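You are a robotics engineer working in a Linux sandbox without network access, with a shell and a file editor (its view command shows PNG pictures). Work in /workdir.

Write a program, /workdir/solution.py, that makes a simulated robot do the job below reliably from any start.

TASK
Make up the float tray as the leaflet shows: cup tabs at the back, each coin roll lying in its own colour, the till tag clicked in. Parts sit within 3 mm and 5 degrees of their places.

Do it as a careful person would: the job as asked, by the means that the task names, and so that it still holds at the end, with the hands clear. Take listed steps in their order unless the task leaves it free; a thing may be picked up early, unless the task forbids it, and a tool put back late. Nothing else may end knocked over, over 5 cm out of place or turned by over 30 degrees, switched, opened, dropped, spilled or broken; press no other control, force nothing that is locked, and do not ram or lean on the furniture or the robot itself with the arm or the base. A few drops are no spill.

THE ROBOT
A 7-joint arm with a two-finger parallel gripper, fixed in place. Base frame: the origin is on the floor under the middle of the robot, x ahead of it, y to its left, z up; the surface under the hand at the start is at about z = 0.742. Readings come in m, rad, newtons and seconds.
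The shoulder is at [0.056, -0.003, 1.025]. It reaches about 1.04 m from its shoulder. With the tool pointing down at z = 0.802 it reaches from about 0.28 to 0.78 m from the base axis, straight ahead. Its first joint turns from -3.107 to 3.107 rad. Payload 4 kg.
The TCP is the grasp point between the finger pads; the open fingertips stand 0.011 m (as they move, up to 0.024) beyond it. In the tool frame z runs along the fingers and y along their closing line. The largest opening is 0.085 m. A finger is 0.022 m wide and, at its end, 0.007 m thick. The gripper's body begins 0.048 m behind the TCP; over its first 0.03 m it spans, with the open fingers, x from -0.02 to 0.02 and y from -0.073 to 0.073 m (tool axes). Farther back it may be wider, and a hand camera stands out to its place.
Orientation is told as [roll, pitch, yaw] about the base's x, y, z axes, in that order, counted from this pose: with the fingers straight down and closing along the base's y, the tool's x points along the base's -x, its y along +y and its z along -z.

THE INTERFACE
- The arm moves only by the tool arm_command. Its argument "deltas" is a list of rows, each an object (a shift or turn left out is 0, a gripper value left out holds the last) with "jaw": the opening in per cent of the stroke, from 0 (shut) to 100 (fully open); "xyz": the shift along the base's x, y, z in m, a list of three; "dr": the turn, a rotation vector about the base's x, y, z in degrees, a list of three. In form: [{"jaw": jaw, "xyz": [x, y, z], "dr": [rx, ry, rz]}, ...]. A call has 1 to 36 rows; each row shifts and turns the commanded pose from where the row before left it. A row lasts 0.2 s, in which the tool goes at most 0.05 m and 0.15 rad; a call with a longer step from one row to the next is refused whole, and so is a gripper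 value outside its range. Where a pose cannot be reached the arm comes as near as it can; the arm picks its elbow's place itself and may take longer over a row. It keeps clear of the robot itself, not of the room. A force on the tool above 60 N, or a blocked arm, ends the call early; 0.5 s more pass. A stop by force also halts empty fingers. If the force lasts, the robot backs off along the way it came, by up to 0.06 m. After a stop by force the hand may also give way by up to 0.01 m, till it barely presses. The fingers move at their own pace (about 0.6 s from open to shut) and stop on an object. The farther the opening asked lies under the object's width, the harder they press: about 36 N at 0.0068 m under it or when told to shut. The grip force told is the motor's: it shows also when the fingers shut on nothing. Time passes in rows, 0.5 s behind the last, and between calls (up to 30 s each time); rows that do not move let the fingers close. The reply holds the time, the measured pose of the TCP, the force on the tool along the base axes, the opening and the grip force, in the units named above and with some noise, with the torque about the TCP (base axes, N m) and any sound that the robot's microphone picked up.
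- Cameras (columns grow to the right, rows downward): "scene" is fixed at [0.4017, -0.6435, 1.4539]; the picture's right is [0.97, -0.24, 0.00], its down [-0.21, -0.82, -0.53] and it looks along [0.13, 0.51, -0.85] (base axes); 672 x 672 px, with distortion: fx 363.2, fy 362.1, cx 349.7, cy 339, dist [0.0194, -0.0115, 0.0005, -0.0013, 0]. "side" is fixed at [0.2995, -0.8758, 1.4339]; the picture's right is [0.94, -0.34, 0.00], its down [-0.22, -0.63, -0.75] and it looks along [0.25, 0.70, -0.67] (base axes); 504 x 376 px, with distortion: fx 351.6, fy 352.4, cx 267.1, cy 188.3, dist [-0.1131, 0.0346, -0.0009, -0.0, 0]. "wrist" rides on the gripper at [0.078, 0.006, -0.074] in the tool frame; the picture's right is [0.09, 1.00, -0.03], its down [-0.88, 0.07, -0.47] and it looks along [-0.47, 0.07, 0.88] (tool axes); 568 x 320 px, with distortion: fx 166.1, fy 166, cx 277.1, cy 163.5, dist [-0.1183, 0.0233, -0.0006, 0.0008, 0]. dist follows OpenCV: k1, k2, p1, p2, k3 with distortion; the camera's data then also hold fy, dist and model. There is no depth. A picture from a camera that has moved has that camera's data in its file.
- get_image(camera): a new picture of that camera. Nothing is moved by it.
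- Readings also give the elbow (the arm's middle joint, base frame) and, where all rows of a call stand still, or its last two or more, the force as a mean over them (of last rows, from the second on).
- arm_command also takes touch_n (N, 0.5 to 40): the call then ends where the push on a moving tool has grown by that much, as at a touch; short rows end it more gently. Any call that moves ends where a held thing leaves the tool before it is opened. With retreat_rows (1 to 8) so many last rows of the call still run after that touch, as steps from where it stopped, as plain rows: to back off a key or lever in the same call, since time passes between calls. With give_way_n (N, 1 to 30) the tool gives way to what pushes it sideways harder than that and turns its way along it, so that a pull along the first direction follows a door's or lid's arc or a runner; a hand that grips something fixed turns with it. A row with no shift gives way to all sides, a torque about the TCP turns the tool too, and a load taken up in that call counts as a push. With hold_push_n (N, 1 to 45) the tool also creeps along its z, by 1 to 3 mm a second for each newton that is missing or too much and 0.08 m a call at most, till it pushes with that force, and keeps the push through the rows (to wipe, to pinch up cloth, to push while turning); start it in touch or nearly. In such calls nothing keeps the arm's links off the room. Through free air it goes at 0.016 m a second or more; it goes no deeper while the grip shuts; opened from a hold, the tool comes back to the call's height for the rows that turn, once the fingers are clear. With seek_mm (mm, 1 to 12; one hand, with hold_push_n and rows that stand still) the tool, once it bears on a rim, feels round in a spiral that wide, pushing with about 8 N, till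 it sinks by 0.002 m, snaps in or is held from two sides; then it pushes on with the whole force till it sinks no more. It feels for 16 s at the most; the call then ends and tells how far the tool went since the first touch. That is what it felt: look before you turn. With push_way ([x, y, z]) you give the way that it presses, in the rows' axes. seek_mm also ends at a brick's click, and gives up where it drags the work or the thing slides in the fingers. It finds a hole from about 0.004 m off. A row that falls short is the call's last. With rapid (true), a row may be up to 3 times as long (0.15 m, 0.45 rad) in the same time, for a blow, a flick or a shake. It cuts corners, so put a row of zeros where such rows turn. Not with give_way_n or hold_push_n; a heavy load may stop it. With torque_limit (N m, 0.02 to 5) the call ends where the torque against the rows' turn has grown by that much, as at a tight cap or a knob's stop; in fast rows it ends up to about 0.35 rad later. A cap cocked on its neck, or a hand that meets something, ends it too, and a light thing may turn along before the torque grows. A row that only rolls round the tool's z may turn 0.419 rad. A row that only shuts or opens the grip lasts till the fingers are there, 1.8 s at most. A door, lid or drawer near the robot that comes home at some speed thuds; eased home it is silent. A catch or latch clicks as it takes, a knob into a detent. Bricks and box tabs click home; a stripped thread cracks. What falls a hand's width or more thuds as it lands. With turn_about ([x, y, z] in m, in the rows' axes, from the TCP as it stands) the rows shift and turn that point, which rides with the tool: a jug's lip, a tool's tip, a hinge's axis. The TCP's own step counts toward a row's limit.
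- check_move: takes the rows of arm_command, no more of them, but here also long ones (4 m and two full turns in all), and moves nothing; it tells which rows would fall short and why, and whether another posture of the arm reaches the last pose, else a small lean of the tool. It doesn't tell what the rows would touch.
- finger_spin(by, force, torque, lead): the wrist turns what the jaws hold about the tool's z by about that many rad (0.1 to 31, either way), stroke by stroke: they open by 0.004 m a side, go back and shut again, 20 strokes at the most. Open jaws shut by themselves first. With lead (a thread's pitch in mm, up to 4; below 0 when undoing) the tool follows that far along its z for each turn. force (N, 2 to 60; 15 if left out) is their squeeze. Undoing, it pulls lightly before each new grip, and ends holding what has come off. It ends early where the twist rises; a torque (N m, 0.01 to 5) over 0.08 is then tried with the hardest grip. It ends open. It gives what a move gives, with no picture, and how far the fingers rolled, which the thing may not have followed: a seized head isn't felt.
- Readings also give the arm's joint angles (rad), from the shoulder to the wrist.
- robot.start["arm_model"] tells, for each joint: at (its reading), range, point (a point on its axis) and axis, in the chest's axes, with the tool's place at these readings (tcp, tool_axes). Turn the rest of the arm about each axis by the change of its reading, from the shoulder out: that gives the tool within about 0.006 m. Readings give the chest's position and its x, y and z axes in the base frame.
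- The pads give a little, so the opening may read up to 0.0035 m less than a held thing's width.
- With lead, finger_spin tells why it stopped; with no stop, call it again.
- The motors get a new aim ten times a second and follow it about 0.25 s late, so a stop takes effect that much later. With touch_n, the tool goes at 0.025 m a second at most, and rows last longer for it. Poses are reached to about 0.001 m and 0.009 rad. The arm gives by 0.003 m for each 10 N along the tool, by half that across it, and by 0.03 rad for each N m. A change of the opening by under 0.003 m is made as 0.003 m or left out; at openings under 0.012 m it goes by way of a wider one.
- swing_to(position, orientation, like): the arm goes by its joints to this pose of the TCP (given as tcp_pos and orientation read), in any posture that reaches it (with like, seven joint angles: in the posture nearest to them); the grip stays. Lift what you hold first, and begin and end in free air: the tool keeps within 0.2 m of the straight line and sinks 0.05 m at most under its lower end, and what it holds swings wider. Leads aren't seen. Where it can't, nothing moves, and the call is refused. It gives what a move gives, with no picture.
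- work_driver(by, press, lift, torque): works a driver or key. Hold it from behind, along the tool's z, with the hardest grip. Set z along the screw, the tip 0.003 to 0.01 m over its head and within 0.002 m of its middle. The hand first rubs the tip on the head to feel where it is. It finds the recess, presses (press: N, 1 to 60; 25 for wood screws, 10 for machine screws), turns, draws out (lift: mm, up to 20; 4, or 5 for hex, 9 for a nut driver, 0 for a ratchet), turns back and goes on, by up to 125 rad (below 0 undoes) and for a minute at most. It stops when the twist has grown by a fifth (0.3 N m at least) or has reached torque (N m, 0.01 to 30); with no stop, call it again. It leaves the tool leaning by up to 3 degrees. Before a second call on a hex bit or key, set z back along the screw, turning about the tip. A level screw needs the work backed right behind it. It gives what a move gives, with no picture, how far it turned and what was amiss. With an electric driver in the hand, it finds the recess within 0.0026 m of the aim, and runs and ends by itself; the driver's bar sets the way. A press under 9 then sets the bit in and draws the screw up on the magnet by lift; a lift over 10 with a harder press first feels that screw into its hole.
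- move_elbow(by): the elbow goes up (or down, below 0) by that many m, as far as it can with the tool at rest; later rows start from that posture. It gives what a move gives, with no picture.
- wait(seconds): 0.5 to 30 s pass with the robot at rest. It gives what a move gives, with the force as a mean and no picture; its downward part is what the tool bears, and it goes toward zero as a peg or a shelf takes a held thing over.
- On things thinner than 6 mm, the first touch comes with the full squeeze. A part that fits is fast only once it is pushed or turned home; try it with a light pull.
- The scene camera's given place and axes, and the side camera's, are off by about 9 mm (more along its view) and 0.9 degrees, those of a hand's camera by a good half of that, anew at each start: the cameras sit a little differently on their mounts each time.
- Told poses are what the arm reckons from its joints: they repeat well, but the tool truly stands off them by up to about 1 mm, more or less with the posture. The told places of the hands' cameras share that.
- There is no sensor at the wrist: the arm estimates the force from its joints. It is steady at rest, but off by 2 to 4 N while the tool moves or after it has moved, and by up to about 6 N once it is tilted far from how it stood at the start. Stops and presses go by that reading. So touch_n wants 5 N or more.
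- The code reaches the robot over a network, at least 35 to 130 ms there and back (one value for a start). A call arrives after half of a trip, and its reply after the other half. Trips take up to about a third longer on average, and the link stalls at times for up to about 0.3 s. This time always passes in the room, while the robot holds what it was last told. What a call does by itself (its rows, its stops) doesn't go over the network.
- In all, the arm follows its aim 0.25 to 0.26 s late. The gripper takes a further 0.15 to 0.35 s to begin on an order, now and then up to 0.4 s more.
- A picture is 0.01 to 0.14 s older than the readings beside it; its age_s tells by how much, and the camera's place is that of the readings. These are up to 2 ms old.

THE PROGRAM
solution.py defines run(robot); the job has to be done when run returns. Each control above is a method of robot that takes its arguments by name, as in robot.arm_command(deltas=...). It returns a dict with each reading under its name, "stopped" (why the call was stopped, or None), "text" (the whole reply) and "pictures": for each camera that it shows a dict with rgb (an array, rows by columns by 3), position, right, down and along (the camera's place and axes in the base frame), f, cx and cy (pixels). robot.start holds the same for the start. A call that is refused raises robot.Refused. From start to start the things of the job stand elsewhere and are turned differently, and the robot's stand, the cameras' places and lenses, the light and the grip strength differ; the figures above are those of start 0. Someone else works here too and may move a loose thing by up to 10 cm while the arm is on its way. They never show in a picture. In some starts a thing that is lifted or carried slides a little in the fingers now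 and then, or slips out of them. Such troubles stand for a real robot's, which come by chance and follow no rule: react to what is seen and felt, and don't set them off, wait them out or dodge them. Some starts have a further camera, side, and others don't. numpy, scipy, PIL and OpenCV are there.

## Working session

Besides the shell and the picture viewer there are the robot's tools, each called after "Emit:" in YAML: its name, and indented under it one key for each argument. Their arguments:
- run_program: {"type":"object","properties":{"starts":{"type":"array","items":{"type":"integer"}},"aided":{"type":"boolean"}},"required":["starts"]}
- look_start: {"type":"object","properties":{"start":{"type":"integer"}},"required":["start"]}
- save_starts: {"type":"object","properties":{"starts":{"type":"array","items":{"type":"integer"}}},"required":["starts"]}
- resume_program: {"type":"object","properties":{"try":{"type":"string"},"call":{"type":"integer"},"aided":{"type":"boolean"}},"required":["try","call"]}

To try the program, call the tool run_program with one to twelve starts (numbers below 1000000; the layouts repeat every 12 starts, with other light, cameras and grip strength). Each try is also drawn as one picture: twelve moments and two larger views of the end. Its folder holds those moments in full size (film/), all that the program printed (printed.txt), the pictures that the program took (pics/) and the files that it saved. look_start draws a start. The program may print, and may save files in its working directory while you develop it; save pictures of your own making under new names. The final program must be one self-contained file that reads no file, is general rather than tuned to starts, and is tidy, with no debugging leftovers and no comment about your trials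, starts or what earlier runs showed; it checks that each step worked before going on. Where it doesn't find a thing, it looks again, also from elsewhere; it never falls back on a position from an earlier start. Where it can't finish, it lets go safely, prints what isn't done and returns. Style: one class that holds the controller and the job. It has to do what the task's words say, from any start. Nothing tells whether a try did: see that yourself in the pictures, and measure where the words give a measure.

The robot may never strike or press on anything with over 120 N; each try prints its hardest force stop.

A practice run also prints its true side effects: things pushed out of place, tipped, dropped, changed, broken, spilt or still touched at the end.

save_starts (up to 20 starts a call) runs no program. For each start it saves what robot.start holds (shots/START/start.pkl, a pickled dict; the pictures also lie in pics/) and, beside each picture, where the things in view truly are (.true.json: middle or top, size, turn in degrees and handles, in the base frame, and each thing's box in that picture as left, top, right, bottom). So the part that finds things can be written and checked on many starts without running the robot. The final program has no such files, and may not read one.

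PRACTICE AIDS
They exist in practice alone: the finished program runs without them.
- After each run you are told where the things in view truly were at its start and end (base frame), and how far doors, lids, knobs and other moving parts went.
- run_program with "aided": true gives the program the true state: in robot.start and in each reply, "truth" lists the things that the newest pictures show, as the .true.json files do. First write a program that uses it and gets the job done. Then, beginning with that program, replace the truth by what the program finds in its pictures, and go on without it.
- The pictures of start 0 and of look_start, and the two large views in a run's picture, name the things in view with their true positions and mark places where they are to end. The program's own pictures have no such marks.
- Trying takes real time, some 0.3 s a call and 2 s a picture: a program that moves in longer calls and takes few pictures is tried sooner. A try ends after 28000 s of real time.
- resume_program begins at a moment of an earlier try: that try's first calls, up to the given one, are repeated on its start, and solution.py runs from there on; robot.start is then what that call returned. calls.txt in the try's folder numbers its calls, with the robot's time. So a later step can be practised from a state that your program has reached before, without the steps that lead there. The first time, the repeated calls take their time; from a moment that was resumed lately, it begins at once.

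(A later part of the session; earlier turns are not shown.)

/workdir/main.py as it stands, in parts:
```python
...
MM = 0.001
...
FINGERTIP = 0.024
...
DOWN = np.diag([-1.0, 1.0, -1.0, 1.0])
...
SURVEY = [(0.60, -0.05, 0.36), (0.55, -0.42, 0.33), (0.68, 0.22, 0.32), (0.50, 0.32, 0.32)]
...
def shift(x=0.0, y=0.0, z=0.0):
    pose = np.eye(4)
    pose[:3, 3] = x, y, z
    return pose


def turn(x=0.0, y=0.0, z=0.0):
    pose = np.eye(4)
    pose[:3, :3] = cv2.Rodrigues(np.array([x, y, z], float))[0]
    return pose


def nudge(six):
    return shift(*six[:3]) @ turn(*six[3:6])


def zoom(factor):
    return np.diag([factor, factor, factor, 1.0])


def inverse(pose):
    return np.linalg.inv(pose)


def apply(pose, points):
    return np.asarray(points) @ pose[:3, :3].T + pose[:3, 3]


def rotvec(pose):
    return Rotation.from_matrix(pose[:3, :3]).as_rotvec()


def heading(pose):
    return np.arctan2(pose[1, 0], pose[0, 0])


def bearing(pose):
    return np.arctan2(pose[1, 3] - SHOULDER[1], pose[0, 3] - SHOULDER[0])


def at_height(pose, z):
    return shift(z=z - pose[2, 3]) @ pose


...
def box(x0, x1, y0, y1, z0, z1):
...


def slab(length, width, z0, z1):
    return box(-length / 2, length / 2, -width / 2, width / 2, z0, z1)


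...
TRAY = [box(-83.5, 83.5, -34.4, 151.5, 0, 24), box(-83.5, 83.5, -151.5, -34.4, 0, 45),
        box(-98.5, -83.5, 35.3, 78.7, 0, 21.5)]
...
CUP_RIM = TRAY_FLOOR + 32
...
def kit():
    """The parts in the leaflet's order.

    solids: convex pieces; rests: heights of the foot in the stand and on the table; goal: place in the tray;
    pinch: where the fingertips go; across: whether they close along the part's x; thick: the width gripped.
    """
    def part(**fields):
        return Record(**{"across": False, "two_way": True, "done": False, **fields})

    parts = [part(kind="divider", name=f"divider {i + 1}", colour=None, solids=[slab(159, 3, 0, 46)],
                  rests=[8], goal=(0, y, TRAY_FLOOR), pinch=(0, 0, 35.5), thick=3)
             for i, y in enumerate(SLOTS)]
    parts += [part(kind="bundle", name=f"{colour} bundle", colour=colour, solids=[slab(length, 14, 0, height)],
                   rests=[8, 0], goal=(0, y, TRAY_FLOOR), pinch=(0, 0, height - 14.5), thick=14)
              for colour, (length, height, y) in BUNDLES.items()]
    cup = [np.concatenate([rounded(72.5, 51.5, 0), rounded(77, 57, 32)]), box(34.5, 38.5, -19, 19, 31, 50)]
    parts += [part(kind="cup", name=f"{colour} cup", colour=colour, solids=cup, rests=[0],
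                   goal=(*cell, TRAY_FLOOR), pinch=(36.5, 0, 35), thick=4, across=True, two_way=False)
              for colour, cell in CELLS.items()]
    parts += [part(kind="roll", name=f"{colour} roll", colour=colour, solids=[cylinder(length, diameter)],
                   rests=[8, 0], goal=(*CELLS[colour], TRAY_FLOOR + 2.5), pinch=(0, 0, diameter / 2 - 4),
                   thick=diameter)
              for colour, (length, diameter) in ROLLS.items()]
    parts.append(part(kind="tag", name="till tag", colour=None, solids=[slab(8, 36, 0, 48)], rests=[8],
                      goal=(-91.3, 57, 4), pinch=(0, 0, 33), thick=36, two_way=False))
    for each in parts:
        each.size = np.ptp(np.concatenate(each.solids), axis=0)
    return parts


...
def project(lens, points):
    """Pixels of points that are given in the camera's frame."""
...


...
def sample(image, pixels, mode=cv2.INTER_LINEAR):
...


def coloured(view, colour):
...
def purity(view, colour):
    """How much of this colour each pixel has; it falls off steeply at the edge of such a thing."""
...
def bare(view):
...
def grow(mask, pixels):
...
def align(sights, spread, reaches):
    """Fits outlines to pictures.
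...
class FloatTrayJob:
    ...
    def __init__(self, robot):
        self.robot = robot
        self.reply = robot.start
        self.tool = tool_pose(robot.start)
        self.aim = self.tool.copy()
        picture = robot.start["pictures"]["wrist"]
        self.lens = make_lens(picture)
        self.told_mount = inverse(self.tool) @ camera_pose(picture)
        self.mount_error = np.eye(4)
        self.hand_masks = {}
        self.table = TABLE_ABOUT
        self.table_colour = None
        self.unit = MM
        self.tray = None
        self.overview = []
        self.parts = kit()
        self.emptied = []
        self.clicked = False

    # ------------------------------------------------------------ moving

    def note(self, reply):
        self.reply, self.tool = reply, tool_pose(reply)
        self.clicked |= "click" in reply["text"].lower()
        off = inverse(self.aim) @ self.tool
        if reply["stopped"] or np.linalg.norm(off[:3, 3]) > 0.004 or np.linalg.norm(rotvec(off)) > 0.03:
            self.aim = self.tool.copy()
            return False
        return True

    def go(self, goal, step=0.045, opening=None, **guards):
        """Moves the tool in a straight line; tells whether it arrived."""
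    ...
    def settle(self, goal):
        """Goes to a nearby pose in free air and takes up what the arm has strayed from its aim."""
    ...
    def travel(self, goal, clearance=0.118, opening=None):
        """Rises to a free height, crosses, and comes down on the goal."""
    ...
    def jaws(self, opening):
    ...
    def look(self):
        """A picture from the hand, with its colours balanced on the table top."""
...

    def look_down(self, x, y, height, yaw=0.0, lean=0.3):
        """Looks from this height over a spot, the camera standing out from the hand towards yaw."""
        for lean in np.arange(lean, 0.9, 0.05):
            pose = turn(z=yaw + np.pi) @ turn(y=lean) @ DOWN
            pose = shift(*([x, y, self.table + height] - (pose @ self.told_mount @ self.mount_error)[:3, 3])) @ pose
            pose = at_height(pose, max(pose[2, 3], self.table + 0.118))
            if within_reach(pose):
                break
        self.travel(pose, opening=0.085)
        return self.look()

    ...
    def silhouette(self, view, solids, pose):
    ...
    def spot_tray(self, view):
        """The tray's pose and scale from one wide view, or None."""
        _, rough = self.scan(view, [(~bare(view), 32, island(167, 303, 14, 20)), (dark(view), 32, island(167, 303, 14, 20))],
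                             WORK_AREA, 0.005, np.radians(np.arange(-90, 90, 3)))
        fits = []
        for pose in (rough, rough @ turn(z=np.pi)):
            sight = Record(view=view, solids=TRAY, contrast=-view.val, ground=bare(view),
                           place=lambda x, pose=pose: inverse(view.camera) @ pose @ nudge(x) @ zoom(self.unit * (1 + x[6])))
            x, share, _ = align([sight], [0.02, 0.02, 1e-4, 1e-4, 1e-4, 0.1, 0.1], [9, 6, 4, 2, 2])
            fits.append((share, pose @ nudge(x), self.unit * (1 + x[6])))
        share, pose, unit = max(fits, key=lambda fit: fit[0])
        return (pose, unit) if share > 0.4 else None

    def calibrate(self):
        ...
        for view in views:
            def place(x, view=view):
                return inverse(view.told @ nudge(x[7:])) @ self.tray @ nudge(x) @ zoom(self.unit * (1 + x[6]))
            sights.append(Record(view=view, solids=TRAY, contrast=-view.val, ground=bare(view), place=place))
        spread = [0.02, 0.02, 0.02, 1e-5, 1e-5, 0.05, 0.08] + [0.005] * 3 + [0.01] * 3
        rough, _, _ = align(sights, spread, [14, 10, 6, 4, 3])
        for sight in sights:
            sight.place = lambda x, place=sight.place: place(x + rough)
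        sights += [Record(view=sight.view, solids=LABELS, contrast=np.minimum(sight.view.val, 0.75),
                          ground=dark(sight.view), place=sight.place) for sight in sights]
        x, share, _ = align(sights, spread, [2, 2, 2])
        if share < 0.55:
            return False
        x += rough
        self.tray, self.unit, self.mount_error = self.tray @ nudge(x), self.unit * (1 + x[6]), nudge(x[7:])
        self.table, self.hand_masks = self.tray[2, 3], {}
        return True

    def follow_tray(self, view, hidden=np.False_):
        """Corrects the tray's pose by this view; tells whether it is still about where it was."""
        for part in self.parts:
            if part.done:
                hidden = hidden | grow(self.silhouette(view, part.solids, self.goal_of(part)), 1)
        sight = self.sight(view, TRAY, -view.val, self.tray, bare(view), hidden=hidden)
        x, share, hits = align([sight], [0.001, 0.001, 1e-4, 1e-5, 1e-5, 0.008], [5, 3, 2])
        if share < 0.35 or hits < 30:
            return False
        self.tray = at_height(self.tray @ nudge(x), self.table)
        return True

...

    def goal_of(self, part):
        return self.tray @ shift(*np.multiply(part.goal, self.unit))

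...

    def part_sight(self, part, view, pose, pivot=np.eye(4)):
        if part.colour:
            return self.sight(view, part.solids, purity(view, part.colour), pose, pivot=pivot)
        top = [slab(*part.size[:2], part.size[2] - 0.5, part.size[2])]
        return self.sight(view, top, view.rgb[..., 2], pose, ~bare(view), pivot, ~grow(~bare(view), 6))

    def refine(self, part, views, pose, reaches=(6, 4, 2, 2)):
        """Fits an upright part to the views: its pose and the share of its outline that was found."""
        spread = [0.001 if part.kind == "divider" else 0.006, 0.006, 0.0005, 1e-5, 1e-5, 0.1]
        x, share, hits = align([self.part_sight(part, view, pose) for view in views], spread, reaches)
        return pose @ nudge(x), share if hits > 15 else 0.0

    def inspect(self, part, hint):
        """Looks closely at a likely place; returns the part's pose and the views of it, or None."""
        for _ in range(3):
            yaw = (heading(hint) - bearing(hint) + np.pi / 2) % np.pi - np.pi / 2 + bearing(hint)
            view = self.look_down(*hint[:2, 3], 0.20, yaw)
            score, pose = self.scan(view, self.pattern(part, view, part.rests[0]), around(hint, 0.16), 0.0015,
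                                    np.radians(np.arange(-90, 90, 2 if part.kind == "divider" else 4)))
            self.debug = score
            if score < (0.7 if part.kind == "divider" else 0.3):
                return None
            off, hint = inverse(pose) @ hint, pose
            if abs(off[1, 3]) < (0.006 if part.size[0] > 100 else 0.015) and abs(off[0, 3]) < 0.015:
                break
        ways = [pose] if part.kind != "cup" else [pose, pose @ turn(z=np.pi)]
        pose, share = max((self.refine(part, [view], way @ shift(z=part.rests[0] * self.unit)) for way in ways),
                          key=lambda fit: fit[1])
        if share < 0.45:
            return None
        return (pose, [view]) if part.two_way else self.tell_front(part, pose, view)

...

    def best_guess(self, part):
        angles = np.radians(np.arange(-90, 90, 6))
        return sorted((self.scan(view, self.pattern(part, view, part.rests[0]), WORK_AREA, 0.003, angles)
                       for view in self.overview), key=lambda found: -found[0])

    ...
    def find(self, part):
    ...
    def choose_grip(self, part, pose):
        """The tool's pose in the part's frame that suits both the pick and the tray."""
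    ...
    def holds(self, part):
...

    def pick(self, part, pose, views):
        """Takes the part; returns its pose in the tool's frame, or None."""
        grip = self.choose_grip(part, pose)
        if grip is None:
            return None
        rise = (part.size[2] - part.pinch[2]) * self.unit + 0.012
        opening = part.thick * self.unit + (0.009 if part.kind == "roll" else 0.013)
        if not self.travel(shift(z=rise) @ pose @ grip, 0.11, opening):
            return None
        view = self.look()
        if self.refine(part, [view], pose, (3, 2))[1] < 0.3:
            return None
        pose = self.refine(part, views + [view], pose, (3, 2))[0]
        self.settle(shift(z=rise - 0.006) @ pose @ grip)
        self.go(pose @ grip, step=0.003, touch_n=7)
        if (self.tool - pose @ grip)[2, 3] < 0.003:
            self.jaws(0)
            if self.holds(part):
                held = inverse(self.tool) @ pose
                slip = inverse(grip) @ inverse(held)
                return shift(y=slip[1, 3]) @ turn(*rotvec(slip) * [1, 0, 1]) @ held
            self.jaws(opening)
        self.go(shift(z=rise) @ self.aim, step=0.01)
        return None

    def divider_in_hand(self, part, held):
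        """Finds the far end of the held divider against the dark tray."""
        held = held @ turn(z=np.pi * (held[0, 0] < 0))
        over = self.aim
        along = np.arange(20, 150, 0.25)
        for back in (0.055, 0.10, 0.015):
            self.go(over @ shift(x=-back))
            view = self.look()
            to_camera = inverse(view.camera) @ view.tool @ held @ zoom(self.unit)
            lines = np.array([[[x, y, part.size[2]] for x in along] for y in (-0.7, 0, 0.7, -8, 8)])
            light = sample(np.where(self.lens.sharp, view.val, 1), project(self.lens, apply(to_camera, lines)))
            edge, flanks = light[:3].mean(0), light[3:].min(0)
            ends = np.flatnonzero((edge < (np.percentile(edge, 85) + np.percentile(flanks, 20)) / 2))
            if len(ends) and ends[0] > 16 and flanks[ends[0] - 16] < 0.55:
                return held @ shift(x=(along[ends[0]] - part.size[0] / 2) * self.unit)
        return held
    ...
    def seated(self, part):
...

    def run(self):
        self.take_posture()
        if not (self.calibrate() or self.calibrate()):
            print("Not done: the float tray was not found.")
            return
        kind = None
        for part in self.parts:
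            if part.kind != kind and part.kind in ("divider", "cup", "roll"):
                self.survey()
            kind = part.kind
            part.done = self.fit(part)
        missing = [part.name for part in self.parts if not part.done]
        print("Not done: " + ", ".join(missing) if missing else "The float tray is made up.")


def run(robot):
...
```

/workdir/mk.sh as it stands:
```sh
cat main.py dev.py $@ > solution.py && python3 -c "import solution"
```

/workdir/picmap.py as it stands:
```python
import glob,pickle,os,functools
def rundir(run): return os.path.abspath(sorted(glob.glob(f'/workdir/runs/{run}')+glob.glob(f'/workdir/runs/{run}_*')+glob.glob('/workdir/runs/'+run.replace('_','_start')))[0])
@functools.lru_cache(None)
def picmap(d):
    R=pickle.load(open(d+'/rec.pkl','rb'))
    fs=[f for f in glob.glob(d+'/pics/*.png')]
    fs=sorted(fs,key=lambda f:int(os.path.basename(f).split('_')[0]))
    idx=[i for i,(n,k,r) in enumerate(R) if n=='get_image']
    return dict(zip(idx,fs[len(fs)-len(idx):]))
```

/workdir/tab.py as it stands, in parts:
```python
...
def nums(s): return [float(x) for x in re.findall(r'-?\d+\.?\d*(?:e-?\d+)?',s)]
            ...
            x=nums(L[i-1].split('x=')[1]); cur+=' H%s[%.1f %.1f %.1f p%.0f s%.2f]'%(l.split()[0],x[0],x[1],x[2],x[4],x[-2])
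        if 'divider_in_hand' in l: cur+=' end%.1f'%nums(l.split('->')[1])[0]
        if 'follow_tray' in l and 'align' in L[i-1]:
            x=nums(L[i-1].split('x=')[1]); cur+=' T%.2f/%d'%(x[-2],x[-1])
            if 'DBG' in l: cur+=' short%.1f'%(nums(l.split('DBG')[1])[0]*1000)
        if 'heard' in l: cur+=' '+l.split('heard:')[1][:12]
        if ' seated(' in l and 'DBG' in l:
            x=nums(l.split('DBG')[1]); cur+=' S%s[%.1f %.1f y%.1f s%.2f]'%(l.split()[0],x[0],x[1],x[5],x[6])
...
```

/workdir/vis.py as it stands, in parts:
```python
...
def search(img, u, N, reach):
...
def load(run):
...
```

View /workdir/v/m.png

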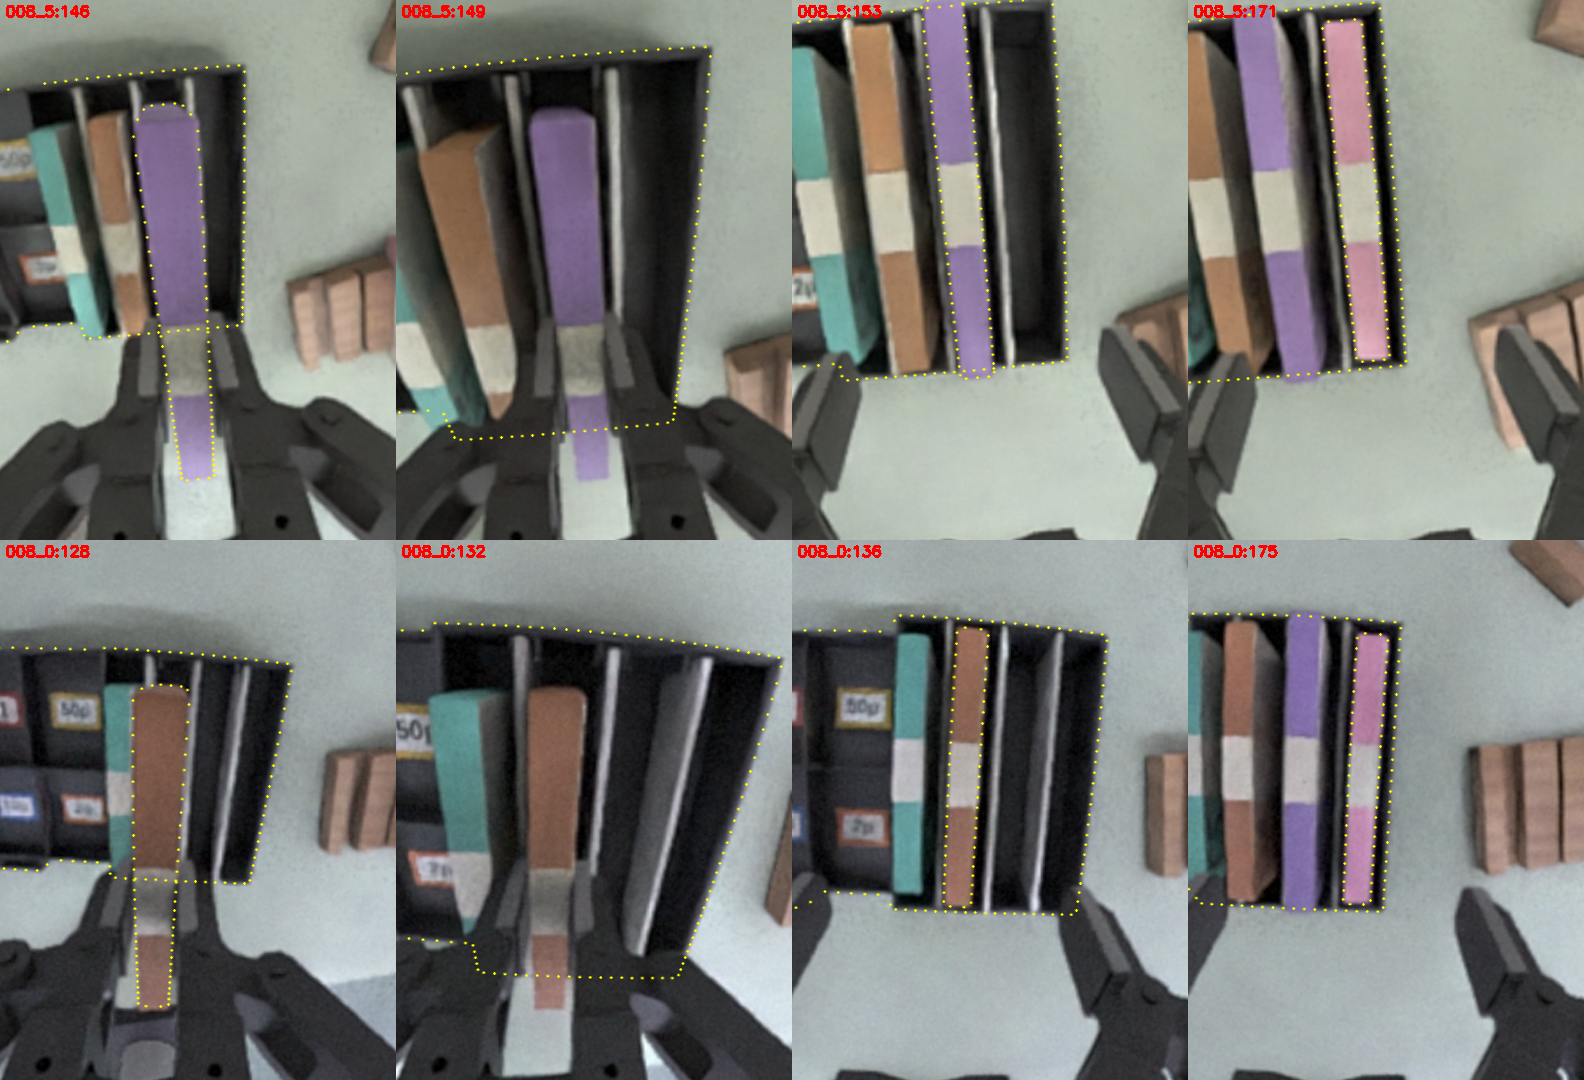

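```bash
cd /workdir && python3 - <<'E'
import pickle,numpy as np
for r in (5,8,3,0):
    R=pickle.load(open(f'runs/008_start{r}/rec.pkl','rb'))
    k=[k for k in R[1][2] if 'angles' in k][0]
    J=np.array([x[2][k] for x in R[1:] if k in x[2]]); E=np.array([x[2]['elbow'] for x in R[1:] if k in x[2]])
    print(r,J.min(0).round(1),J.max(0).round(1),E.min(0).round(2))
print(list(R[1][2]))
s=open('main.py').read()
def rep(a,b,n=1):
    global s
    assert s.count(a)>=1,a
    s=s.replace(a,b) if n==0 else s.replace(a,b,n)
def sub(a,b,t):
    global s
    i=s.index(a); j=s.index(b,i); s=s[:i]+t+s[j:]
rep("contrast=-view.val,","contrast=-view.val ** 2,",0)
rep("np.minimum(sight.view.val, 0.75)","np.minimum(sight.view.val, 0.75) ** 2")
rep("if share < 0.55:\n            return False\n        x += rough","if share < 0.4:\n            return False\n        x += rough")
rep("goal=(-91.3, 57, 4), pinch=(0, 0, 33), thick=36, two_way=False))","goal=(-91.3, 57, 5.5), pinch=(0, 0, 33), thick=36))")
rep("def look_down(self, x, y, height, yaw=0.0, lean=0.3):","def look_down(self, x, y, height, yaw=0.0, lean=0.3):")
rep("        self.travel(pose, opening=0.085)\n","        self.travel(pose, opening=None if self.carrying else 0.085)\n")
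rep("        self.clicked = False\n\n","        self.clicked = False\n        self.carrying = None\n\n")
rep('''self.clicked |= "click" in reply["text"].lower()''','''self.clicked |= any(sound in reply["text"] for sound in ("snap", "click"))''')
sub("    def follow_tray(self","    def goal_of",'''    def tray_shift(self, view):
        """How far this view shows the tray from where it was last seen, or None if it is not near there."""
        hidden = np.False_
        for part in self.parts:
            if part.done or part is self.carrying:
                pose = self.goal_of(part) if part.done else view.tool @ part.held
                hidden = hidden | grow(self.silhouette(view, part.solids, pose), 1)
        sight = self.sight(view, TRAY, -view.val ** 2, self.tray, (view.val > 0.36) & (view.sat < 0.25), hidden=hidden)
        x, share, hits = align([sight], [0.001, 0.001, 1e-4, 1e-5, 1e-5, 0.008], [5, 3, 2])
        return x if share > 0.3 and hits > 12 else None

    def follow_tray(self, view):
        """Corrects the tray's pose by a view from above; tells whether it is still about where it was."""
        x = self.tray_shift(view)
        if x is not None:
            trust = 1.0 if np.hypot(*x[:2]) + 0.1 * abs(x[5]) > 0.002 else 0.3
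            self.tray = at_height(self.tray @ nudge(trust * x), self.table)
        return x is not None

    def refind_tray(self):
        if self.follow_tray(self.look_down(*self.tray[:2, 3], 0.33, heading(self.tray))):
            return True
        for spot in [(*self.tray[:2, 3], 0.38)] + SURVEY:
            found = self.spot_tray(self.look_down(*spot))
            if found:
                self.tray = found[0]
                if self.follow_tray(self.look_down(*self.tray[:2, 3], 0.33, heading(self.tray))):
                    return True
        return False

''')
sub("    def part_sight(self","    def refine",'''    def part_sight(self, part, view, pose, pivot=np.eye(4)):
        if part.kind == "roll" and np.linalg.norm((pose - self.goal_of(part))[:3, 3]) < 0.035:
            pale = view.rgb.min(2)
            crest = self.silhouette(view, [slab(30, 8, part.thick - 1, part.thick)], pose)
            return self.sight(view, part.solids, np.minimum(pale / np.percentile(pale[crest], 30), 1), pose, pivot=pivot)
        if part.colour:
            return self.sight(view, part.solids, purity(view, part.colour), pose, pivot=pivot)
        x, _, z = (inverse(pose) @ view.camera)[:3, 3]
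        if part.kind == "tag" and abs(x) > 0.2 * z:
            label = box(4, 4.01, -16.5, 16.5, 19, 45) * [np.sign(x), 1, 1]
            return self.sight(view, [label], -np.sqrt(view.rgb[..., 0]), pose, pivot=pivot)
        top = [slab(*part.size[:2], part.size[2] - 0.5, part.size[2])]
        return self.sight(view, top, view.rgb[..., 2], pose, ~bare(view), pivot, ~grow(~bare(view), 6))

    def between_bands(self, part, view, pose):
        """A roll's pose, moved along its axis to where its two white bands show."""
        slides = np.arange(-14, 14.1, 0.2)
        spots = np.array([[[slide + end * 0.38 * part.size[0] + beside, y, part.thick - 0.3]
                           for end in (-1, 1) for beside in (-3, 0, 3) for y in (-3, 0, 3)] for slide in slides])
        pixels = project(view.lens, apply(inverse(view.camera) @ pose @ zoom(self.unit), spots))
        ridges = sample(view.rgb.min(2), pixels, cv2.INTER_CUBIC).reshape(-1, 2, 3, 3).sum(3) @ [-1, 2, -1]
        return pose @ shift(x=slides[np.sqrt(np.maximum(ridges, 0)).sum(1).argmax()] * self.unit)

''')
rep('''        spread = [0.001 if part.kind == "divider" else 0.006, 0.006, 0.0005, 1e-5, 1e-5, 0.1]''','''        spread = [0.001 if part.kind == "divider" else 0.006, 0.006, 0.0005, 1e-5, 1e-5, 0.1]''')
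rep("share if hits > 15 else 0.0","share if hits > 9 else 0.0")
sub("        return (pose, [view]) if part.two_way","    def best_guess",'''        return (pose, [view]) if part.two_way else self.find_tab(part, pose, view)

    def find_tab(self, part, pose, first):
        """Looks along a cup, so that a tab at its far end stands out beyond its body."""
        ways = sorted([pose, pose @ turn(z=np.pi)], key=lambda way: -np.cos(heading(way) - bearing(way)))
        for way, other, lean in ((*ways, 0.55), (*ways[::-1], 0.0)):
            view = self.look_down(*apply(way, [-0.05, 0, 0])[:2], 0.20, heading(ways[0]), lean)
            mask = coloured(view, part.colour)
            body = grow(self.silhouette(view, part.solids[:1], way), 1)
            tab = self.silhouette(view, part.solids[1:], way)
            beyond = self.silhouette(view, [part.solids[1] + [0, 0, 14]], way) & ~grow(tab, 1)
            shares = [(mask & area & ~body).sum() / max(1, (area & ~body).sum()) for area in (tab, beyond)]
            self.debug = shares
            if (tab & ~body & view.clear).any() and (shares[0] < 0.35 or shares[0] - shares[1] > 0.4):
                pose, share = self.refine(part, [first, view], other if shares[0] < 0.35 else way)
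                return (pose, [first, view]) if share > 0.45 else None
        return None

''')
sub("    def pick(self","    def run(self",'''    def pick(self, part, pose, views):
        """Takes the part and notes its pose in the tool's frame; tells whether it is held."""
        grip = self.choose_grip(part, pose)
        if grip is None:
            return False
        rise = (part.size[2] - part.pinch[2]) * self.unit + 0.012
        in_tray = np.linalg.norm((pose - self.goal_of(part))[:3, 3]) < 0.02
        opening = max(0.013, part.thick * self.unit + (0.005 if in_tray else 0.009 if part.kind == "roll" else 0.013))
        if not self.travel(shift(z=rise) @ pose @ grip, opening=opening):
            return False
        view = self.look()
        if self.refine(part, [view], pose, (3, 2))[1] < 0.3:
            return False
        pose = self.refine(part, views + [view], pose, (3, 2))[0]
        self.settle(shift(z=rise - 0.006) @ pose @ grip)
        self.go(pose @ grip, step=0.003, touch_n=7)
        if (self.tool - pose @ grip)[2, 3] < 0.003:
            self.jaws(0)
            if self.holds(part):
                held = inverse(self.tool) @ pose
                slip = inverse(grip) @ inverse(held)
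                part.held = shift(y=slip[1, 3]) @ turn(*rotvec(slip) * [1, 0, 1]) @ held
                part.done, self.carrying = False, part
                return True
            self.jaws(opening)
        self.go(shift(z=rise) @ self.aim, step=0.01)
        return False

    def measure_divider(self, part):
        """Finds the far end of the held divider against the dark tray."""
        part.held = part.held @ turn(z=np.pi * (part.held[0, 0] < 0))
        over = self.aim
        along = np.arange(20, 150, 0.25)
        for back in (0.055, 0.10, 0.015):
            self.go(over @ shift(x=-back))
            view = self.look()
            to_camera = inverse(view.camera) @ view.tool @ part.held @ zoom(self.unit)
            lines = np.array([[[x, y, part.size[2]] for x in along] for y in (-0.7, 0, 0.7, -8, 8)])
            light = sample(np.where(self.lens.sharp, view.val, 1), project(self.lens, apply(to_camera, lines)))
            edge, flanks = light[:3].mean(0), light[3:].min(0)
            ends = np.flatnonzero((edge < (np.percentile(edge, 85) + np.percentile(flanks, 20)) / 2))
            if len(ends) and ends[0] > 16 and flanks[ends[0] - 16] < 0.55:
                part.held = part.held @ shift(x=(along[ends[0]] - part.size[0] / 2) * self.unit)
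                break
        self.debug = part.held
        return view

    def check_hold(self, part, view):
        """Corrects the part's pose in the hand by this view."""
        pivot = inverse(part.held) @ shift(z=FINGERTIP - 0.006)
        sight = self.part_sight(part, view, view.tool @ part.held, pivot)
        spread = [0.003, 0.0005, 0.002, 0.004, 0.04, 0.004] if part.colour else [0.0005, 0.0005, 1e-4, 1e-4, 1e-3, 0.004]
        x, share, hits = align([sight], spread, [8, 5, 3, 2])
        if share > 0.4 and hits > 15:
            part.held = part.held @ pivot @ nudge(x * [1, 0, 1, 1, 1, 1]) @ inverse(pivot)

    def placing_pose(self, part):
        goal = self.goal_of(part)
        ways = [goal, goal @ turn(z=np.pi)] if part.two_way else [goal]
        pose = min((way @ inverse(part.held) for way in ways), key=wrist_twist)
        if part.kind == "roll":
            # only the thin tips of the fingers fit between a roll and its cup
            tips = apply(pose, [[-0.011, 0, FINGERTIP], [0.011, 0, FINGERTIP]])[:, 2].min()
            pose = shift(z=self.table + CUP_RIM * self.unit - 0.004 - tips) @ pose
        return pose

    def press_home(self):
        """Presses down, harder each time, till the click is heard."""
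        rest = [{"xyz": [0, 0, 0]}] * 8
        for force in (12, 25, 42):
            self.note(self.robot.arm_command(deltas=rest, hold_push_n=force, push_way=[0, 0, -1]))
            if self.clicked:
                break
        self.note(self.robot.arm_command(deltas=rest, hold_push_n=2, push_way=[0, 0, -1]))

    def lower_in(self, part, rise, aside):
        """Lowers the part by feel, taking up the arm's error on the last stretch; returns how far it fell short."""
        pose = aside @ self.placing_pose(part)
        self.settle(shift(z=rise) @ pose)
        if self.go(shift(z=0.007) @ pose, step=0.003, touch_n=7):
            if part.kind == "roll":
                view = self.look()
                self.debug = (inverse(part.held) @ inverse(view.tool) @ self.between_bands(part, view, view.tool @ part.held))[0, 3]
                part.held = inverse(view.tool) @ self.between_bands(part, view, view.tool @ part.held)
                pose = aside @ self.placing_pose(part)
            if part.colour:
                self.aim = self.tool.copy()
            self.go(shift(z=0 if part.colour else -0.002) @ pose, step=0.002, touch_n=7)
        return (self.tool - pose)[2, 3]

    def place(self, part):
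        """Carries the held part to the tray and sets it in."""
        hang = part.pinch[2] * self.unit + FINGERTIP
        rise = {"divider": 46, "bundle": 74, "cup": 54, "roll": 36, "tag": 24}[part.kind] * self.unit
        self.go(shift(z=0.03) @ self.aim, step=0.008)
        if self.holds(part):
            self.travel(at_height(self.placing_pose(part), self.table + hang + 0.10), hang + 0.10)
        for dx, dy in [(0, 0), (0, 0), (1.5, 0), (-1.5, 0), (0, 1.5), (0, -1.5)]:
            if not self.holds(part):
                self.carrying = None
                self.look()
                return False
            if part.kind == "divider":
                self.go(shift(z=rise + 0.01) @ self.placing_pose(part))
            view = self.measure_divider(part) if part.kind == "divider" else self.look()
            if part.kind != "roll":
                self.check_hold(part, view)
            if self.tray_shift(view) is None:
                self.refind_tray()
                self.travel(at_height(self.placing_pose(part), self.table + hang + 0.10), hang + 0.10)
            self.clicked = False
            short = self.lower_in(part, rise, shift(*self.tray[:3, :2] @ [dx * MM, dy * MM]))
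            if short < (0.012 if part.kind == "tag" else 0.006):
                break
            self.go(shift(z=rise + 0.02 - short) @ self.aim, step=0.01)
        if part.kind == "tag":
            self.press_home()
        self.jaws(max(0.013, self.reply["gripper_width"] + (0.0014 if part.kind == "roll" else 0.003)))
        self.carrying = None
        self.go(shift(z=0.03) @ self.aim, step=0.006)
        return True

    def see_seat(self, part):
        """Looks down on the part's place in the tray; returns its pose there and the view, or None."""
        goal = self.goal_of(part)
        view = self.look_down(*apply(goal, [0.05 if part.kind == "tag" else 0.01, 0, 0])[:2], 0.2, heading(goal))
        self.follow_tray(view)
        pose, share = self.refine(part, [view], self.goal_of(part), (8, 5, 3, 2))
        if part.kind == "roll":
            pose = self.between_bands(part, view, pose)
        self.debug = (inverse(self.goal_of(part)) @ pose, share)
        return (pose, [view]) if share > 0.33 else None

    def centre_roll(self, part, pose):
        """Rolls a roll to the middle of its cup under the shut fingertips."""
        goal = self.goal_of(part)
        x, y, _ = (inverse(goal) @ pose)[:3, 3]
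        top = part.thick * self.unit + FINGERTIP
        start = goal @ shift(x, 1.5 * y, top) @ turn(z=np.pi) @ DOWN
        self.travel(shift(z=0.035) @ start, opening=0)
        self.settle(shift(z=0.012) @ start)
        self.go(shift(z=-0.003) @ start, step=0.001, touch_n=5)
        self.go(shift(*goal[:3, :2] @ [-x, -2 * y]) @ self.aim, step=0.001, hold_push_n=5)
        self.aim = self.tool.copy()
        self.go(shift(z=0.012) @ self.aim, step=0.002)

    def fit(self, part):
        found = None
        for _ in range(5):
            found = found or self.find(part)
            if found is None:
                return False
            source = found[0]
            found = self.pick(part, *found) and self.place(part) and self.see_seat(part)
            if not found:
                continue
            if part.kind == "divider":
                self.emptied.append(source)
            for _ in range(3):
                if found and np.linalg.norm((found[0] - self.goal_of(part))[:2, 3]) < 0.0018:
                    return True
                if found and part.kind == "roll":
                    self.centre_roll(part, found[0])
                    found = self.see_seat(part)
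            if part.kind in ("roll", "tag", "divider"):
                return True
        return False

''')
open('main.py','w').write(s)
t=open('tab.py').read()
t=t.replace("'divider_in_hand' in l: cur+=' end%.1f'%nums(l.split('->')[1])[0]","'measure_divider' in l: cur+=' end%.1f'%nums(l.split('DBG')[1])[0]")
t=t.replace("'follow_tray' in l and","'tray_shift' in l and").replace("' seated('","' see_seat('")
t=t.replace("            if 'DBG' in l: cur+=' short%.1f'%(nums(l.split('DBG')[1])[0]*1000)\n","        if 'lower_in' in l: cur+=' sh'+'/'.join('%.1f'%(x*1000) for x in nums(l.split('->')[1]))\n        for k,v in (('pick\\\\(.*False','PICKFAIL'),('inspect.*-> None','?'),('centre_roll','NUDGE'),('refind','REFIND'),('place\\\\(.*False','LOST'),('survey','SURVEY'),('out of reach','REACH')):\n            if re.search(k,l): cur+=' '+v+l.split()[0]\n")
open('tab.py','w').write(t)
E
sh mk.sh
```

```text
5 [-1.3  0.2 -0.7  0.4 -0.5  0.2 -1.6] [1.1 1.3 0.9 2.4 0.6 1.6 1.6] [ 0.13 -0.34  1.14]
8 [-1.1  0.2 -0.9  0.3 -0.6  0.  -2.9] [1.3 1.4 0.7 2.5 0.6 1.6 1.5] [ 0.1  -0.22  1.1 ]
3 [-1.   0.2 -0.4  0.3 -0.6  0.3 -1.6] [1.5 1.3 0.7 2.3 0.3 1.6 1.6] [ 0.1  -0.22  1.15]
0 [-1.1  0.3 -0.8  0.3 -0.7  0.3 -1.6] [1.2 1.3 0.7 2.2 0.6 1.6 2.4] [ 0.12 -0.28  1.13]
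['stopped', 'text', 't', 'tcp_pos', 'orientation', 'contact_force', 'wrist_torque', 'gripper_width', 'grip_force', 'joint angles', 'elbow', 'chest position', 'chest axes', 'pictures']
```

Emit:
run_program:
  starts: [1,2,4,6,7,9]

```text
start 1: the program ran to its end; ended at 877 s after 535 calls; force stops 0; side effects: none; picture: runs/010_start1/film.png
truly, at the start (base frame, m): float tray middle [0.527, -0.038, 0.757], turned -100.0 degrees; two pound coin cup middle [0.368, 0.407, 0.759], turned -80.0 degrees; two pound coin roll middle [0.69, 0.385, 0.757], turned 91.0 degrees; one pound coin cup middle [0.588, 0.156, 0.759], turned 91.0 degrees; one pound coin roll middle [0.7, 0.143, 0.755], turned -89.0 degrees; fifty pence coin cup middle [0.457, 0.176, 0.759], turned 112.0 degrees; fifty pence coin roll middle [0.691, 0.288, 0.757], turned 91.0 degrees; twenty pence coin cup middle [0.363, 0.301, 0.759], turned 91.0 degrees; twenty pence coin roll middle [0.692, 0.239, 0.754], turned 91.0 degrees; ten pence coin cup middle [0.56, 0.324, 0.759], turned -92.0 degrees; ten pence coin roll middle [0.691, 0.336, 0.755], turned 91.0 degrees; two pence coin cup middle [0.592, 0.412, 0.759], turned 96.0 degrees; two pence coin roll middle [0.693, 0.192, 0.756], turned 91.0 degrees; five pound note bundle middle [0.506, -0.364, 0.775], turned -9.0 degrees; ten pound note bundle middle [0.528, -0.228, 0.777], turned -9.0 degrees; twenty pound note bundle middle [0.495, -0.432, 0.779], turned -9.0 degrees
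truly, at the end (base frame, m): float tray middle [0.527, -0.038, 0.757], turned -100.0 degrees; two pound coin cup middle [0.594, 0.068, 0.764], turned -100.0 degrees; two pound coin roll middle [0.595, 0.07, 0.758], turned 78.0 degrees; one pound coin cup middle [0.583, 0.01, 0.764], turned -100.0 degrees; one pound coin roll middle [0.583, 0.01, 0.755], turned -100.0 degrees; fifty pence coin cup middle [0.572, -0.049, 0.764], turned -100.0 degrees; fifty pence coin roll middle [0.573, -0.049, 0.757], turned 79.0 degrees; twenty pence coin cup middle [0.514, 0.083, 0.764], turned -100.0 degrees; twenty pence coin roll middle [0.515, 0.083, 0.754], turned 80.0 degrees; ten pence coin cup middle [0.504, 0.023, 0.764], turned -100.0 degrees; ten pence coin roll middle [0.503, 0.024, 0.755], turned 80.0 degrees; two pence coin cup middle [0.494, -0.036, 0.764], turned -100.0 degrees; two pence coin roll middle [0.493, -0.035, 0.756], turned 80.0 degrees; five pound note bundle middle [0.525, -0.087, 0.772], turned -10.0 degrees; ten pound note bundle middle [0.52, -0.115, 0.774], turned -10.0 degrees; twenty pound note bundle middle [0.515, -0.142, 0.776], turned -10.0 degrees
The float tray is made up.

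start 2: the program ran to its end; ended at 892 s after 540 calls; force stops 0; side effects: none; picture: runs/010_start2/film.png
truly, at the start (base frame, m): float tray middle [0.57, -0.156, 0.76], turned -105.0 degrees; two pound coin cup middle [0.705, 0.178, 0.762], turned -97.0 degrees; two pound coin roll middle [0.789, 0.119, 0.76], turned -102.0 degrees; one pound coin cup middle [0.662, 0.058, 0.762], turned -114.0 degrees; one pound coin roll middle [0.761, -0.021, 0.756], turned -102.0 degrees; fifty pence coin cup middle [0.557, 0.077, 0.762], turned -116.0 degrees; fifty pence coin roll middle [0.809, 0.212, 0.759], turned -102.0 degrees; twenty pence coin cup middle [0.536, 0.289, 0.762], turned -76.0 degrees; twenty pence coin roll middle [0.78, 0.073, 0.755], turned -102.0 degrees; ten pence coin cup middle [0.694, 0.275, 0.762], turned -95.0 degrees; ten pence coin roll middle [0.799, 0.166, 0.757], turned -102.0 degrees; two pence coin cup middle [0.468, 0.116, 0.762], turned -117.0 degrees; two pence coin roll middle [0.77, 0.026, 0.758], turned -102.0 degrees; five pound note bundle middle [0.476, -0.505, 0.779], turned -16.0 degrees; ten pound note bundle middle [0.517, -0.361, 0.781], turned -16.0 degrees; twenty pound note bundle middle [0.455, -0.577, 0.783], turned -16.0 degrees
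truly, at the end (base frame, m): float tray middle [0.57, -0.156, 0.76], turned -105.0 degrees; two pound coin cup middle [0.654, -0.047, 0.768], turned -105.0 degrees; two pound coin roll middle [0.652, -0.048, 0.76], turned -105.0 degrees; one pound coin cup middle [0.636, -0.111, 0.768], turned -105.0 degrees; one pound coin roll middle [0.635, -0.112, 0.758], turned -108.0 degrees; fifty pence coin cup middle [0.618, -0.174, 0.768], turned -105.0 degrees; fifty pence coin roll middle [0.619, -0.176, 0.76], turned -106.0 degrees; twenty pence coin cup middle [0.569, -0.024, 0.768], turned -106.0 degrees; twenty pence coin roll middle [0.568, -0.025, 0.757], turned -105.0 degrees; ten pence coin cup middle [0.551, -0.088, 0.768], turned -105.0 degrees; ten pence coin roll middle [0.552, -0.088, 0.758], turned -106.0 degrees; two pence coin cup middle [0.533, -0.152, 0.768], turned -105.0 degrees; two pence coin roll middle [0.534, -0.154, 0.759], turned -105.0 degrees; five pound note bundle middle [0.566, -0.211, 0.776], turned -15.0 degrees; ten pound note bundle middle [0.557, -0.239, 0.778], turned -15.0 degrees; twenty pound note bundle middle [0.55, -0.269, 0.78], turned -15.0 degrees
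The float tray is made up.

start 4: the program ran to its end; ended at 869 s after 530 calls; force stops 0; side effects: none; picture: runs/010_start4/film.png
truly, at the start (base frame, m): float tray middle [0.54, -0.043, 0.77], turned -72.0 degrees; two pound coin cup middle [0.502, 0.314, 0.772], turned -102.0 degrees; two pound coin roll middle [0.715, 0.257, 0.771], turned 93.0 degrees; one pound coin cup middle [0.6, 0.379, 0.772], turned -88.0 degrees; one pound coin roll middle [0.725, 0.114, 0.768], turned -87.0 degrees; fifty pence coin cup middle [0.475, 0.193, 0.772], turned -84.0 degrees; fifty pence coin roll middle [0.72, 0.161, 0.77], turned 93.0 degrees; twenty pence coin cup middle [0.609, 0.186, 0.772], turned -101.0 degrees; twenty pence coin roll middle [0.717, 0.208, 0.767], turned 93.0 degrees; ten pence coin cup middle [0.497, 0.403, 0.772], turned -122.0 degrees; ten pence coin roll middle [0.714, 0.305, 0.768], turned -87.0 degrees; two pence coin cup middle [0.632, 0.289, 0.772], turned -89.0 degrees; two pence coin roll middle [0.71, 0.353, 0.769], turned 93.0 degrees; five pound note bundle middle [0.559, -0.417, 0.788], turned 7.0 degrees; ten pound note bundle middle [0.543, -0.279, 0.79], turned 7.0 degrees; twenty pound note bundle middle [0.568, -0.486, 0.792], turned 7.0 degrees
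truly, at the end (base frame, m): float tray middle [0.54, -0.043, 0.77], turned -72.0 degrees; two pound coin cup middle [0.551, 0.086, 0.777], turned -72.0 degrees; two pound coin roll middle [0.549, 0.086, 0.771], turned 107.0 degrees; one pound coin cup middle [0.568, 0.026, 0.777], turned -72.0 degrees; one pound coin roll middle [0.568, 0.026, 0.768], turned -73.0 degrees; fifty pence coin cup middle [0.587, -0.032, 0.777], turned -72.0 degrees; fifty pence coin roll middle [0.588, -0.034, 0.77], turned 108.0 degrees; twenty pence coin cup middle [0.471, 0.06, 0.777], turned -73.0 degrees; twenty pence coin roll middle [0.473, 0.06, 0.767], turned 108.0 degrees; ten pence coin cup middle [0.49, 0.002, 0.777], turned -73.0 degrees; ten pence coin roll middle [0.49, 0.0, 0.769], turned -73.0 degrees; two pence coin cup middle [0.51, -0.058, 0.777], turned -72.0 degrees; two pence coin roll middle [0.508, -0.057, 0.769], turned 107.0 degrees; five pound note bundle middle [0.563, -0.088, 0.785], turned 18.0 degrees; ten pound note bundle middle [0.571, -0.115, 0.787], turned 18.0 degrees; twenty pound note bundle middle [0.579, -0.143, 0.789], turned 18.0 degrees
The float tray is made up.

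start 6: the program ran to its end; ended at 876 s after 537 calls; force stops 0; side effects: none; picture: runs/010_start6/film.png
truly, at the start (base frame, m): float tray middle [0.549, -0.011, 0.773], turned -81.0 degrees; two pound coin cup middle [0.587, 0.39, 0.776], turned -71.0 degrees; two pound coin roll middle [0.716, 0.338, 0.772], turned 82.0 degrees; one pound coin cup middle [0.579, 0.217, 0.776], turned -78.0 degrees; one pound coin roll middle [0.702, 0.186, 0.769], turned -97.0 degrees; fifty pence coin cup middle [0.35, 0.349, 0.776], turned 144.0 degrees; fifty pence coin roll middle [0.742, 0.436, 0.772], turned 81.0 degrees; twenty pence coin cup middle [0.483, 0.308, 0.776], turned -92.0 degrees; twenty pence coin roll middle [0.708, 0.289, 0.768], turned 81.0 degrees; ten pence coin cup middle [0.614, 0.31, 0.776], turned 98.0 degrees; ten pence coin roll middle [0.726, 0.387, 0.77], turned -98.0 degrees; two pence coin cup middle [0.464, 0.208, 0.776], turned -76.0 degrees; two pence coin roll middle [0.7, 0.237, 0.771], turned 81.0 degrees; five pound note bundle middle [0.521, -0.379, 0.793], turned -13.0 degrees; ten pound note bundle middle [0.554, -0.232, 0.795], turned -13.0 degrees; twenty pound note bundle middle [0.504, -0.453, 0.797], turned -13.0 degrees
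truly, at the end (base frame, m): float tray middle [0.549, -0.011, 0.773], turned -81.0 degrees; two pound coin cup middle [0.63, 0.461, 0.776], turned -71.0 degrees; two pound coin roll middle [0.58, 0.122, 0.77], turned 100.0 degrees; one pound coin cup middle [0.59, 0.057, 0.781], turned -81.0 degrees; one pound coin roll middle [0.59, 0.058, 0.771], turned -81.0 degrees; fifty pence coin cup middle [0.602, -0.008, 0.781], turned -81.0 degrees; fifty pence coin roll middle [0.603, -0.009, 0.773], turned 99.0 degrees; twenty pence coin cup middle [0.493, 0.109, 0.781], turned -81.0 degrees; twenty pence coin roll middle [0.493, 0.109, 0.77], turned 101.0 degrees; ten pence coin cup middle [0.505, 0.043, 0.781], turned -81.0 degrees; ten pence coin roll middle [0.504, 0.044, 0.772], turned -80.0 degrees; two pence coin cup middle [0.514, -0.022, 0.781], turned -81.0 degrees; two pence coin roll middle [0.515, -0.021, 0.773], turned 101.0 degrees; five pound note bundle middle [0.565, -0.063, 0.789], turned 9.0 degrees; ten pound note bundle middle [0.57, -0.093, 0.792], turned 9.0 degrees; twenty pound note bundle middle [0.575, -0.123, 0.794], turned 9.0 degrees
Not done: purple cup

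start 7: the program ran to its end; ended at 1272 s after 763 calls; force stops 0; side effects: none; picture: runs/010_start7/film.png
truly, at the start (base frame, m): float tray middle [0.542, -0.054, 0.758], turned -98.0 degrees; two pound coin cup middle [0.661, 0.37, 0.76], turned 75.0 degrees; two pound coin roll middle [0.758, 0.32, 0.756], turned -92.0 degrees; one pound coin cup middle [0.532, 0.395, 0.76], turned -89.0 degrees; one pound coin roll middle [0.746, 0.085, 0.754], turned -91.0 degrees; fifty pence coin cup middle [0.591, 0.146, 0.76], turned 87.0 degrees; fifty pence coin roll middle [0.751, 0.132, 0.756], turned -92.0 degrees; twenty pence coin cup middle [0.625, 0.242, 0.76], turned 70.0 degrees; twenty pence coin roll middle [0.752, 0.178, 0.753], turned 88.0 degrees; ten pence coin cup middle [0.524, 0.3, 0.76], turned 82.0 degrees; ten pence coin roll middle [0.748, 0.273, 0.754], turned -91.0 degrees; two pence coin cup middle [0.42, 0.2, 0.76], turned -114.0 degrees; two pence coin roll middle [0.754, 0.226, 0.755], turned -92.0 degrees; five pound note bundle middle [0.526, -0.396, 0.776], turned -20.0 degrees; ten pound note bundle middle [0.574, -0.263, 0.778], turned -20.0 degrees; twenty pound note bundle middle [0.501, -0.462, 0.78], turned -20.0 degrees
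truly, at the end (base frame, m): float tray middle [0.542, -0.054, 0.758], turned -98.0 degrees; two pound coin cup middle [0.607, 0.06, 0.765], turned -97.0 degrees; two pound coin roll middle [0.607, 0.061, 0.758], turned -99.0 degrees; one pound coin cup middle [0.599, -0.002, 0.765], turned -98.0 degrees; one pound coin roll middle [0.599, -0.002, 0.756], turned -97.0 degrees; fifty pence coin cup middle [0.59, -0.064, 0.765], turned -97.0 degrees; fifty pence coin roll middle [0.59, -0.064, 0.758], turned -97.0 degrees; twenty pence coin cup middle [0.524, 0.07, 0.765], turned -98.0 degrees; twenty pence coin roll middle [0.524, 0.07, 0.755], turned 82.0 degrees; ten pence coin cup middle [0.516, 0.008, 0.765], turned -98.0 degrees; ten pence coin roll middle [0.517, 0.008, 0.756], turned -98.0 degrees; two pence coin cup middle [0.508, -0.054, 0.765], turned -97.0 degrees; two pence coin roll middle [0.509, -0.055, 0.757], turned -98.0 degrees; five pound note bundle middle [0.543, -0.104, 0.773], turned -8.0 degrees; ten pound note bundle middle [0.526, -0.166, 0.772], turned -17.0 degrees; twenty pound note bundle middle [0.531, -0.168, 0.794], turned -16.0 degrees
Not done: divider 3, brown bundle, violet bundle, pink bundle, purple cup

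start 9: the program ran to its end; ended at 1069 s after 641 calls; force stops 1, the hardest at 73 N; side effects: none; picture: runs/010_start9/film.png
truly, at the start (base frame, m): float tray middle [0.562, -0.128, 0.759], turned -104.0 degrees; two pound coin cup middle [0.544, 0.197, 0.762], turned -87.0 degrees; two pound coin roll middle [0.771, 0.138, 0.759], turned 88.0 degrees; one pound coin cup middle [0.444, 0.134, 0.762], turned -91.0 degrees; one pound coin roll middle [0.77, 0.09, 0.755], turned -92.0 degrees; fifty pence coin cup middle [0.679, 0.185, 0.762], turned -111.0 degrees; fifty pence coin roll middle [0.777, 0.326, 0.758], turned -92.0 degrees; twenty pence coin cup middle [0.655, 0.29, 0.762], turned 106.0 degrees; twenty pence coin roll middle [0.773, 0.185, 0.754], turned 88.0 degrees; ten pence coin cup middle [0.508, 0.327, 0.762], turned -64.0 degrees; ten pence coin roll middle [0.775, 0.279, 0.756], turned -92.0 degrees; two pence coin cup middle [0.638, 0.113, 0.762], turned 77.0 degrees; two pence coin roll middle [0.774, 0.232, 0.757], turned 88.0 degrees; five pound note bundle middle [0.435, -0.481, 0.778], turned -8.0 degrees; ten pound note bundle middle [0.456, -0.336, 0.78], turned -8.0 degrees; twenty pound note bundle middle [0.424, -0.554, 0.783], turned -8.0 degrees
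truly, at the end (base frame, m): float tray middle [0.562, -0.129, 0.759], turned -104.0 degrees; two pound coin cup middle [0.641, -0.02, 0.767], turned -105.0 degrees; two pound coin roll middle [0.642, -0.019, 0.76], turned 78.0 degrees; one pound coin cup middle [0.626, -0.083, 0.767], turned -104.0 degrees; one pound coin roll middle [0.627, -0.082, 0.758], turned -103.0 degrees; fifty pence coin cup middle [0.61, -0.146, 0.767], turned -104.0 degrees; fifty pence coin roll middle [0.609, -0.147, 0.76], turned -105.0 degrees; twenty pence coin cup middle [0.558, 0.001, 0.767], turned -104.0 degrees; twenty pence coin roll middle [0.558, 0.0, 0.756], turned 77.0 degrees; ten pence coin cup middle [0.544, -0.062, 0.767], turned -104.0 degrees; ten pence coin roll middle [0.542, -0.063, 0.758], turned -103.0 degrees; two pence coin cup middle [0.526, -0.125, 0.767], turned -104.0 degrees; two pence coin roll middle [0.528, -0.124, 0.759], turned 76.0 degrees; five pound note bundle middle [0.557, -0.18, 0.775], turned -14.0 degrees; ten pound note bundle middle [0.552, -0.206, 0.778], turned -14.0 degrees; twenty pound note bundle middle [0.545, -0.227, 0.78], turned -14.0 degrees
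The float tray is made up.
```

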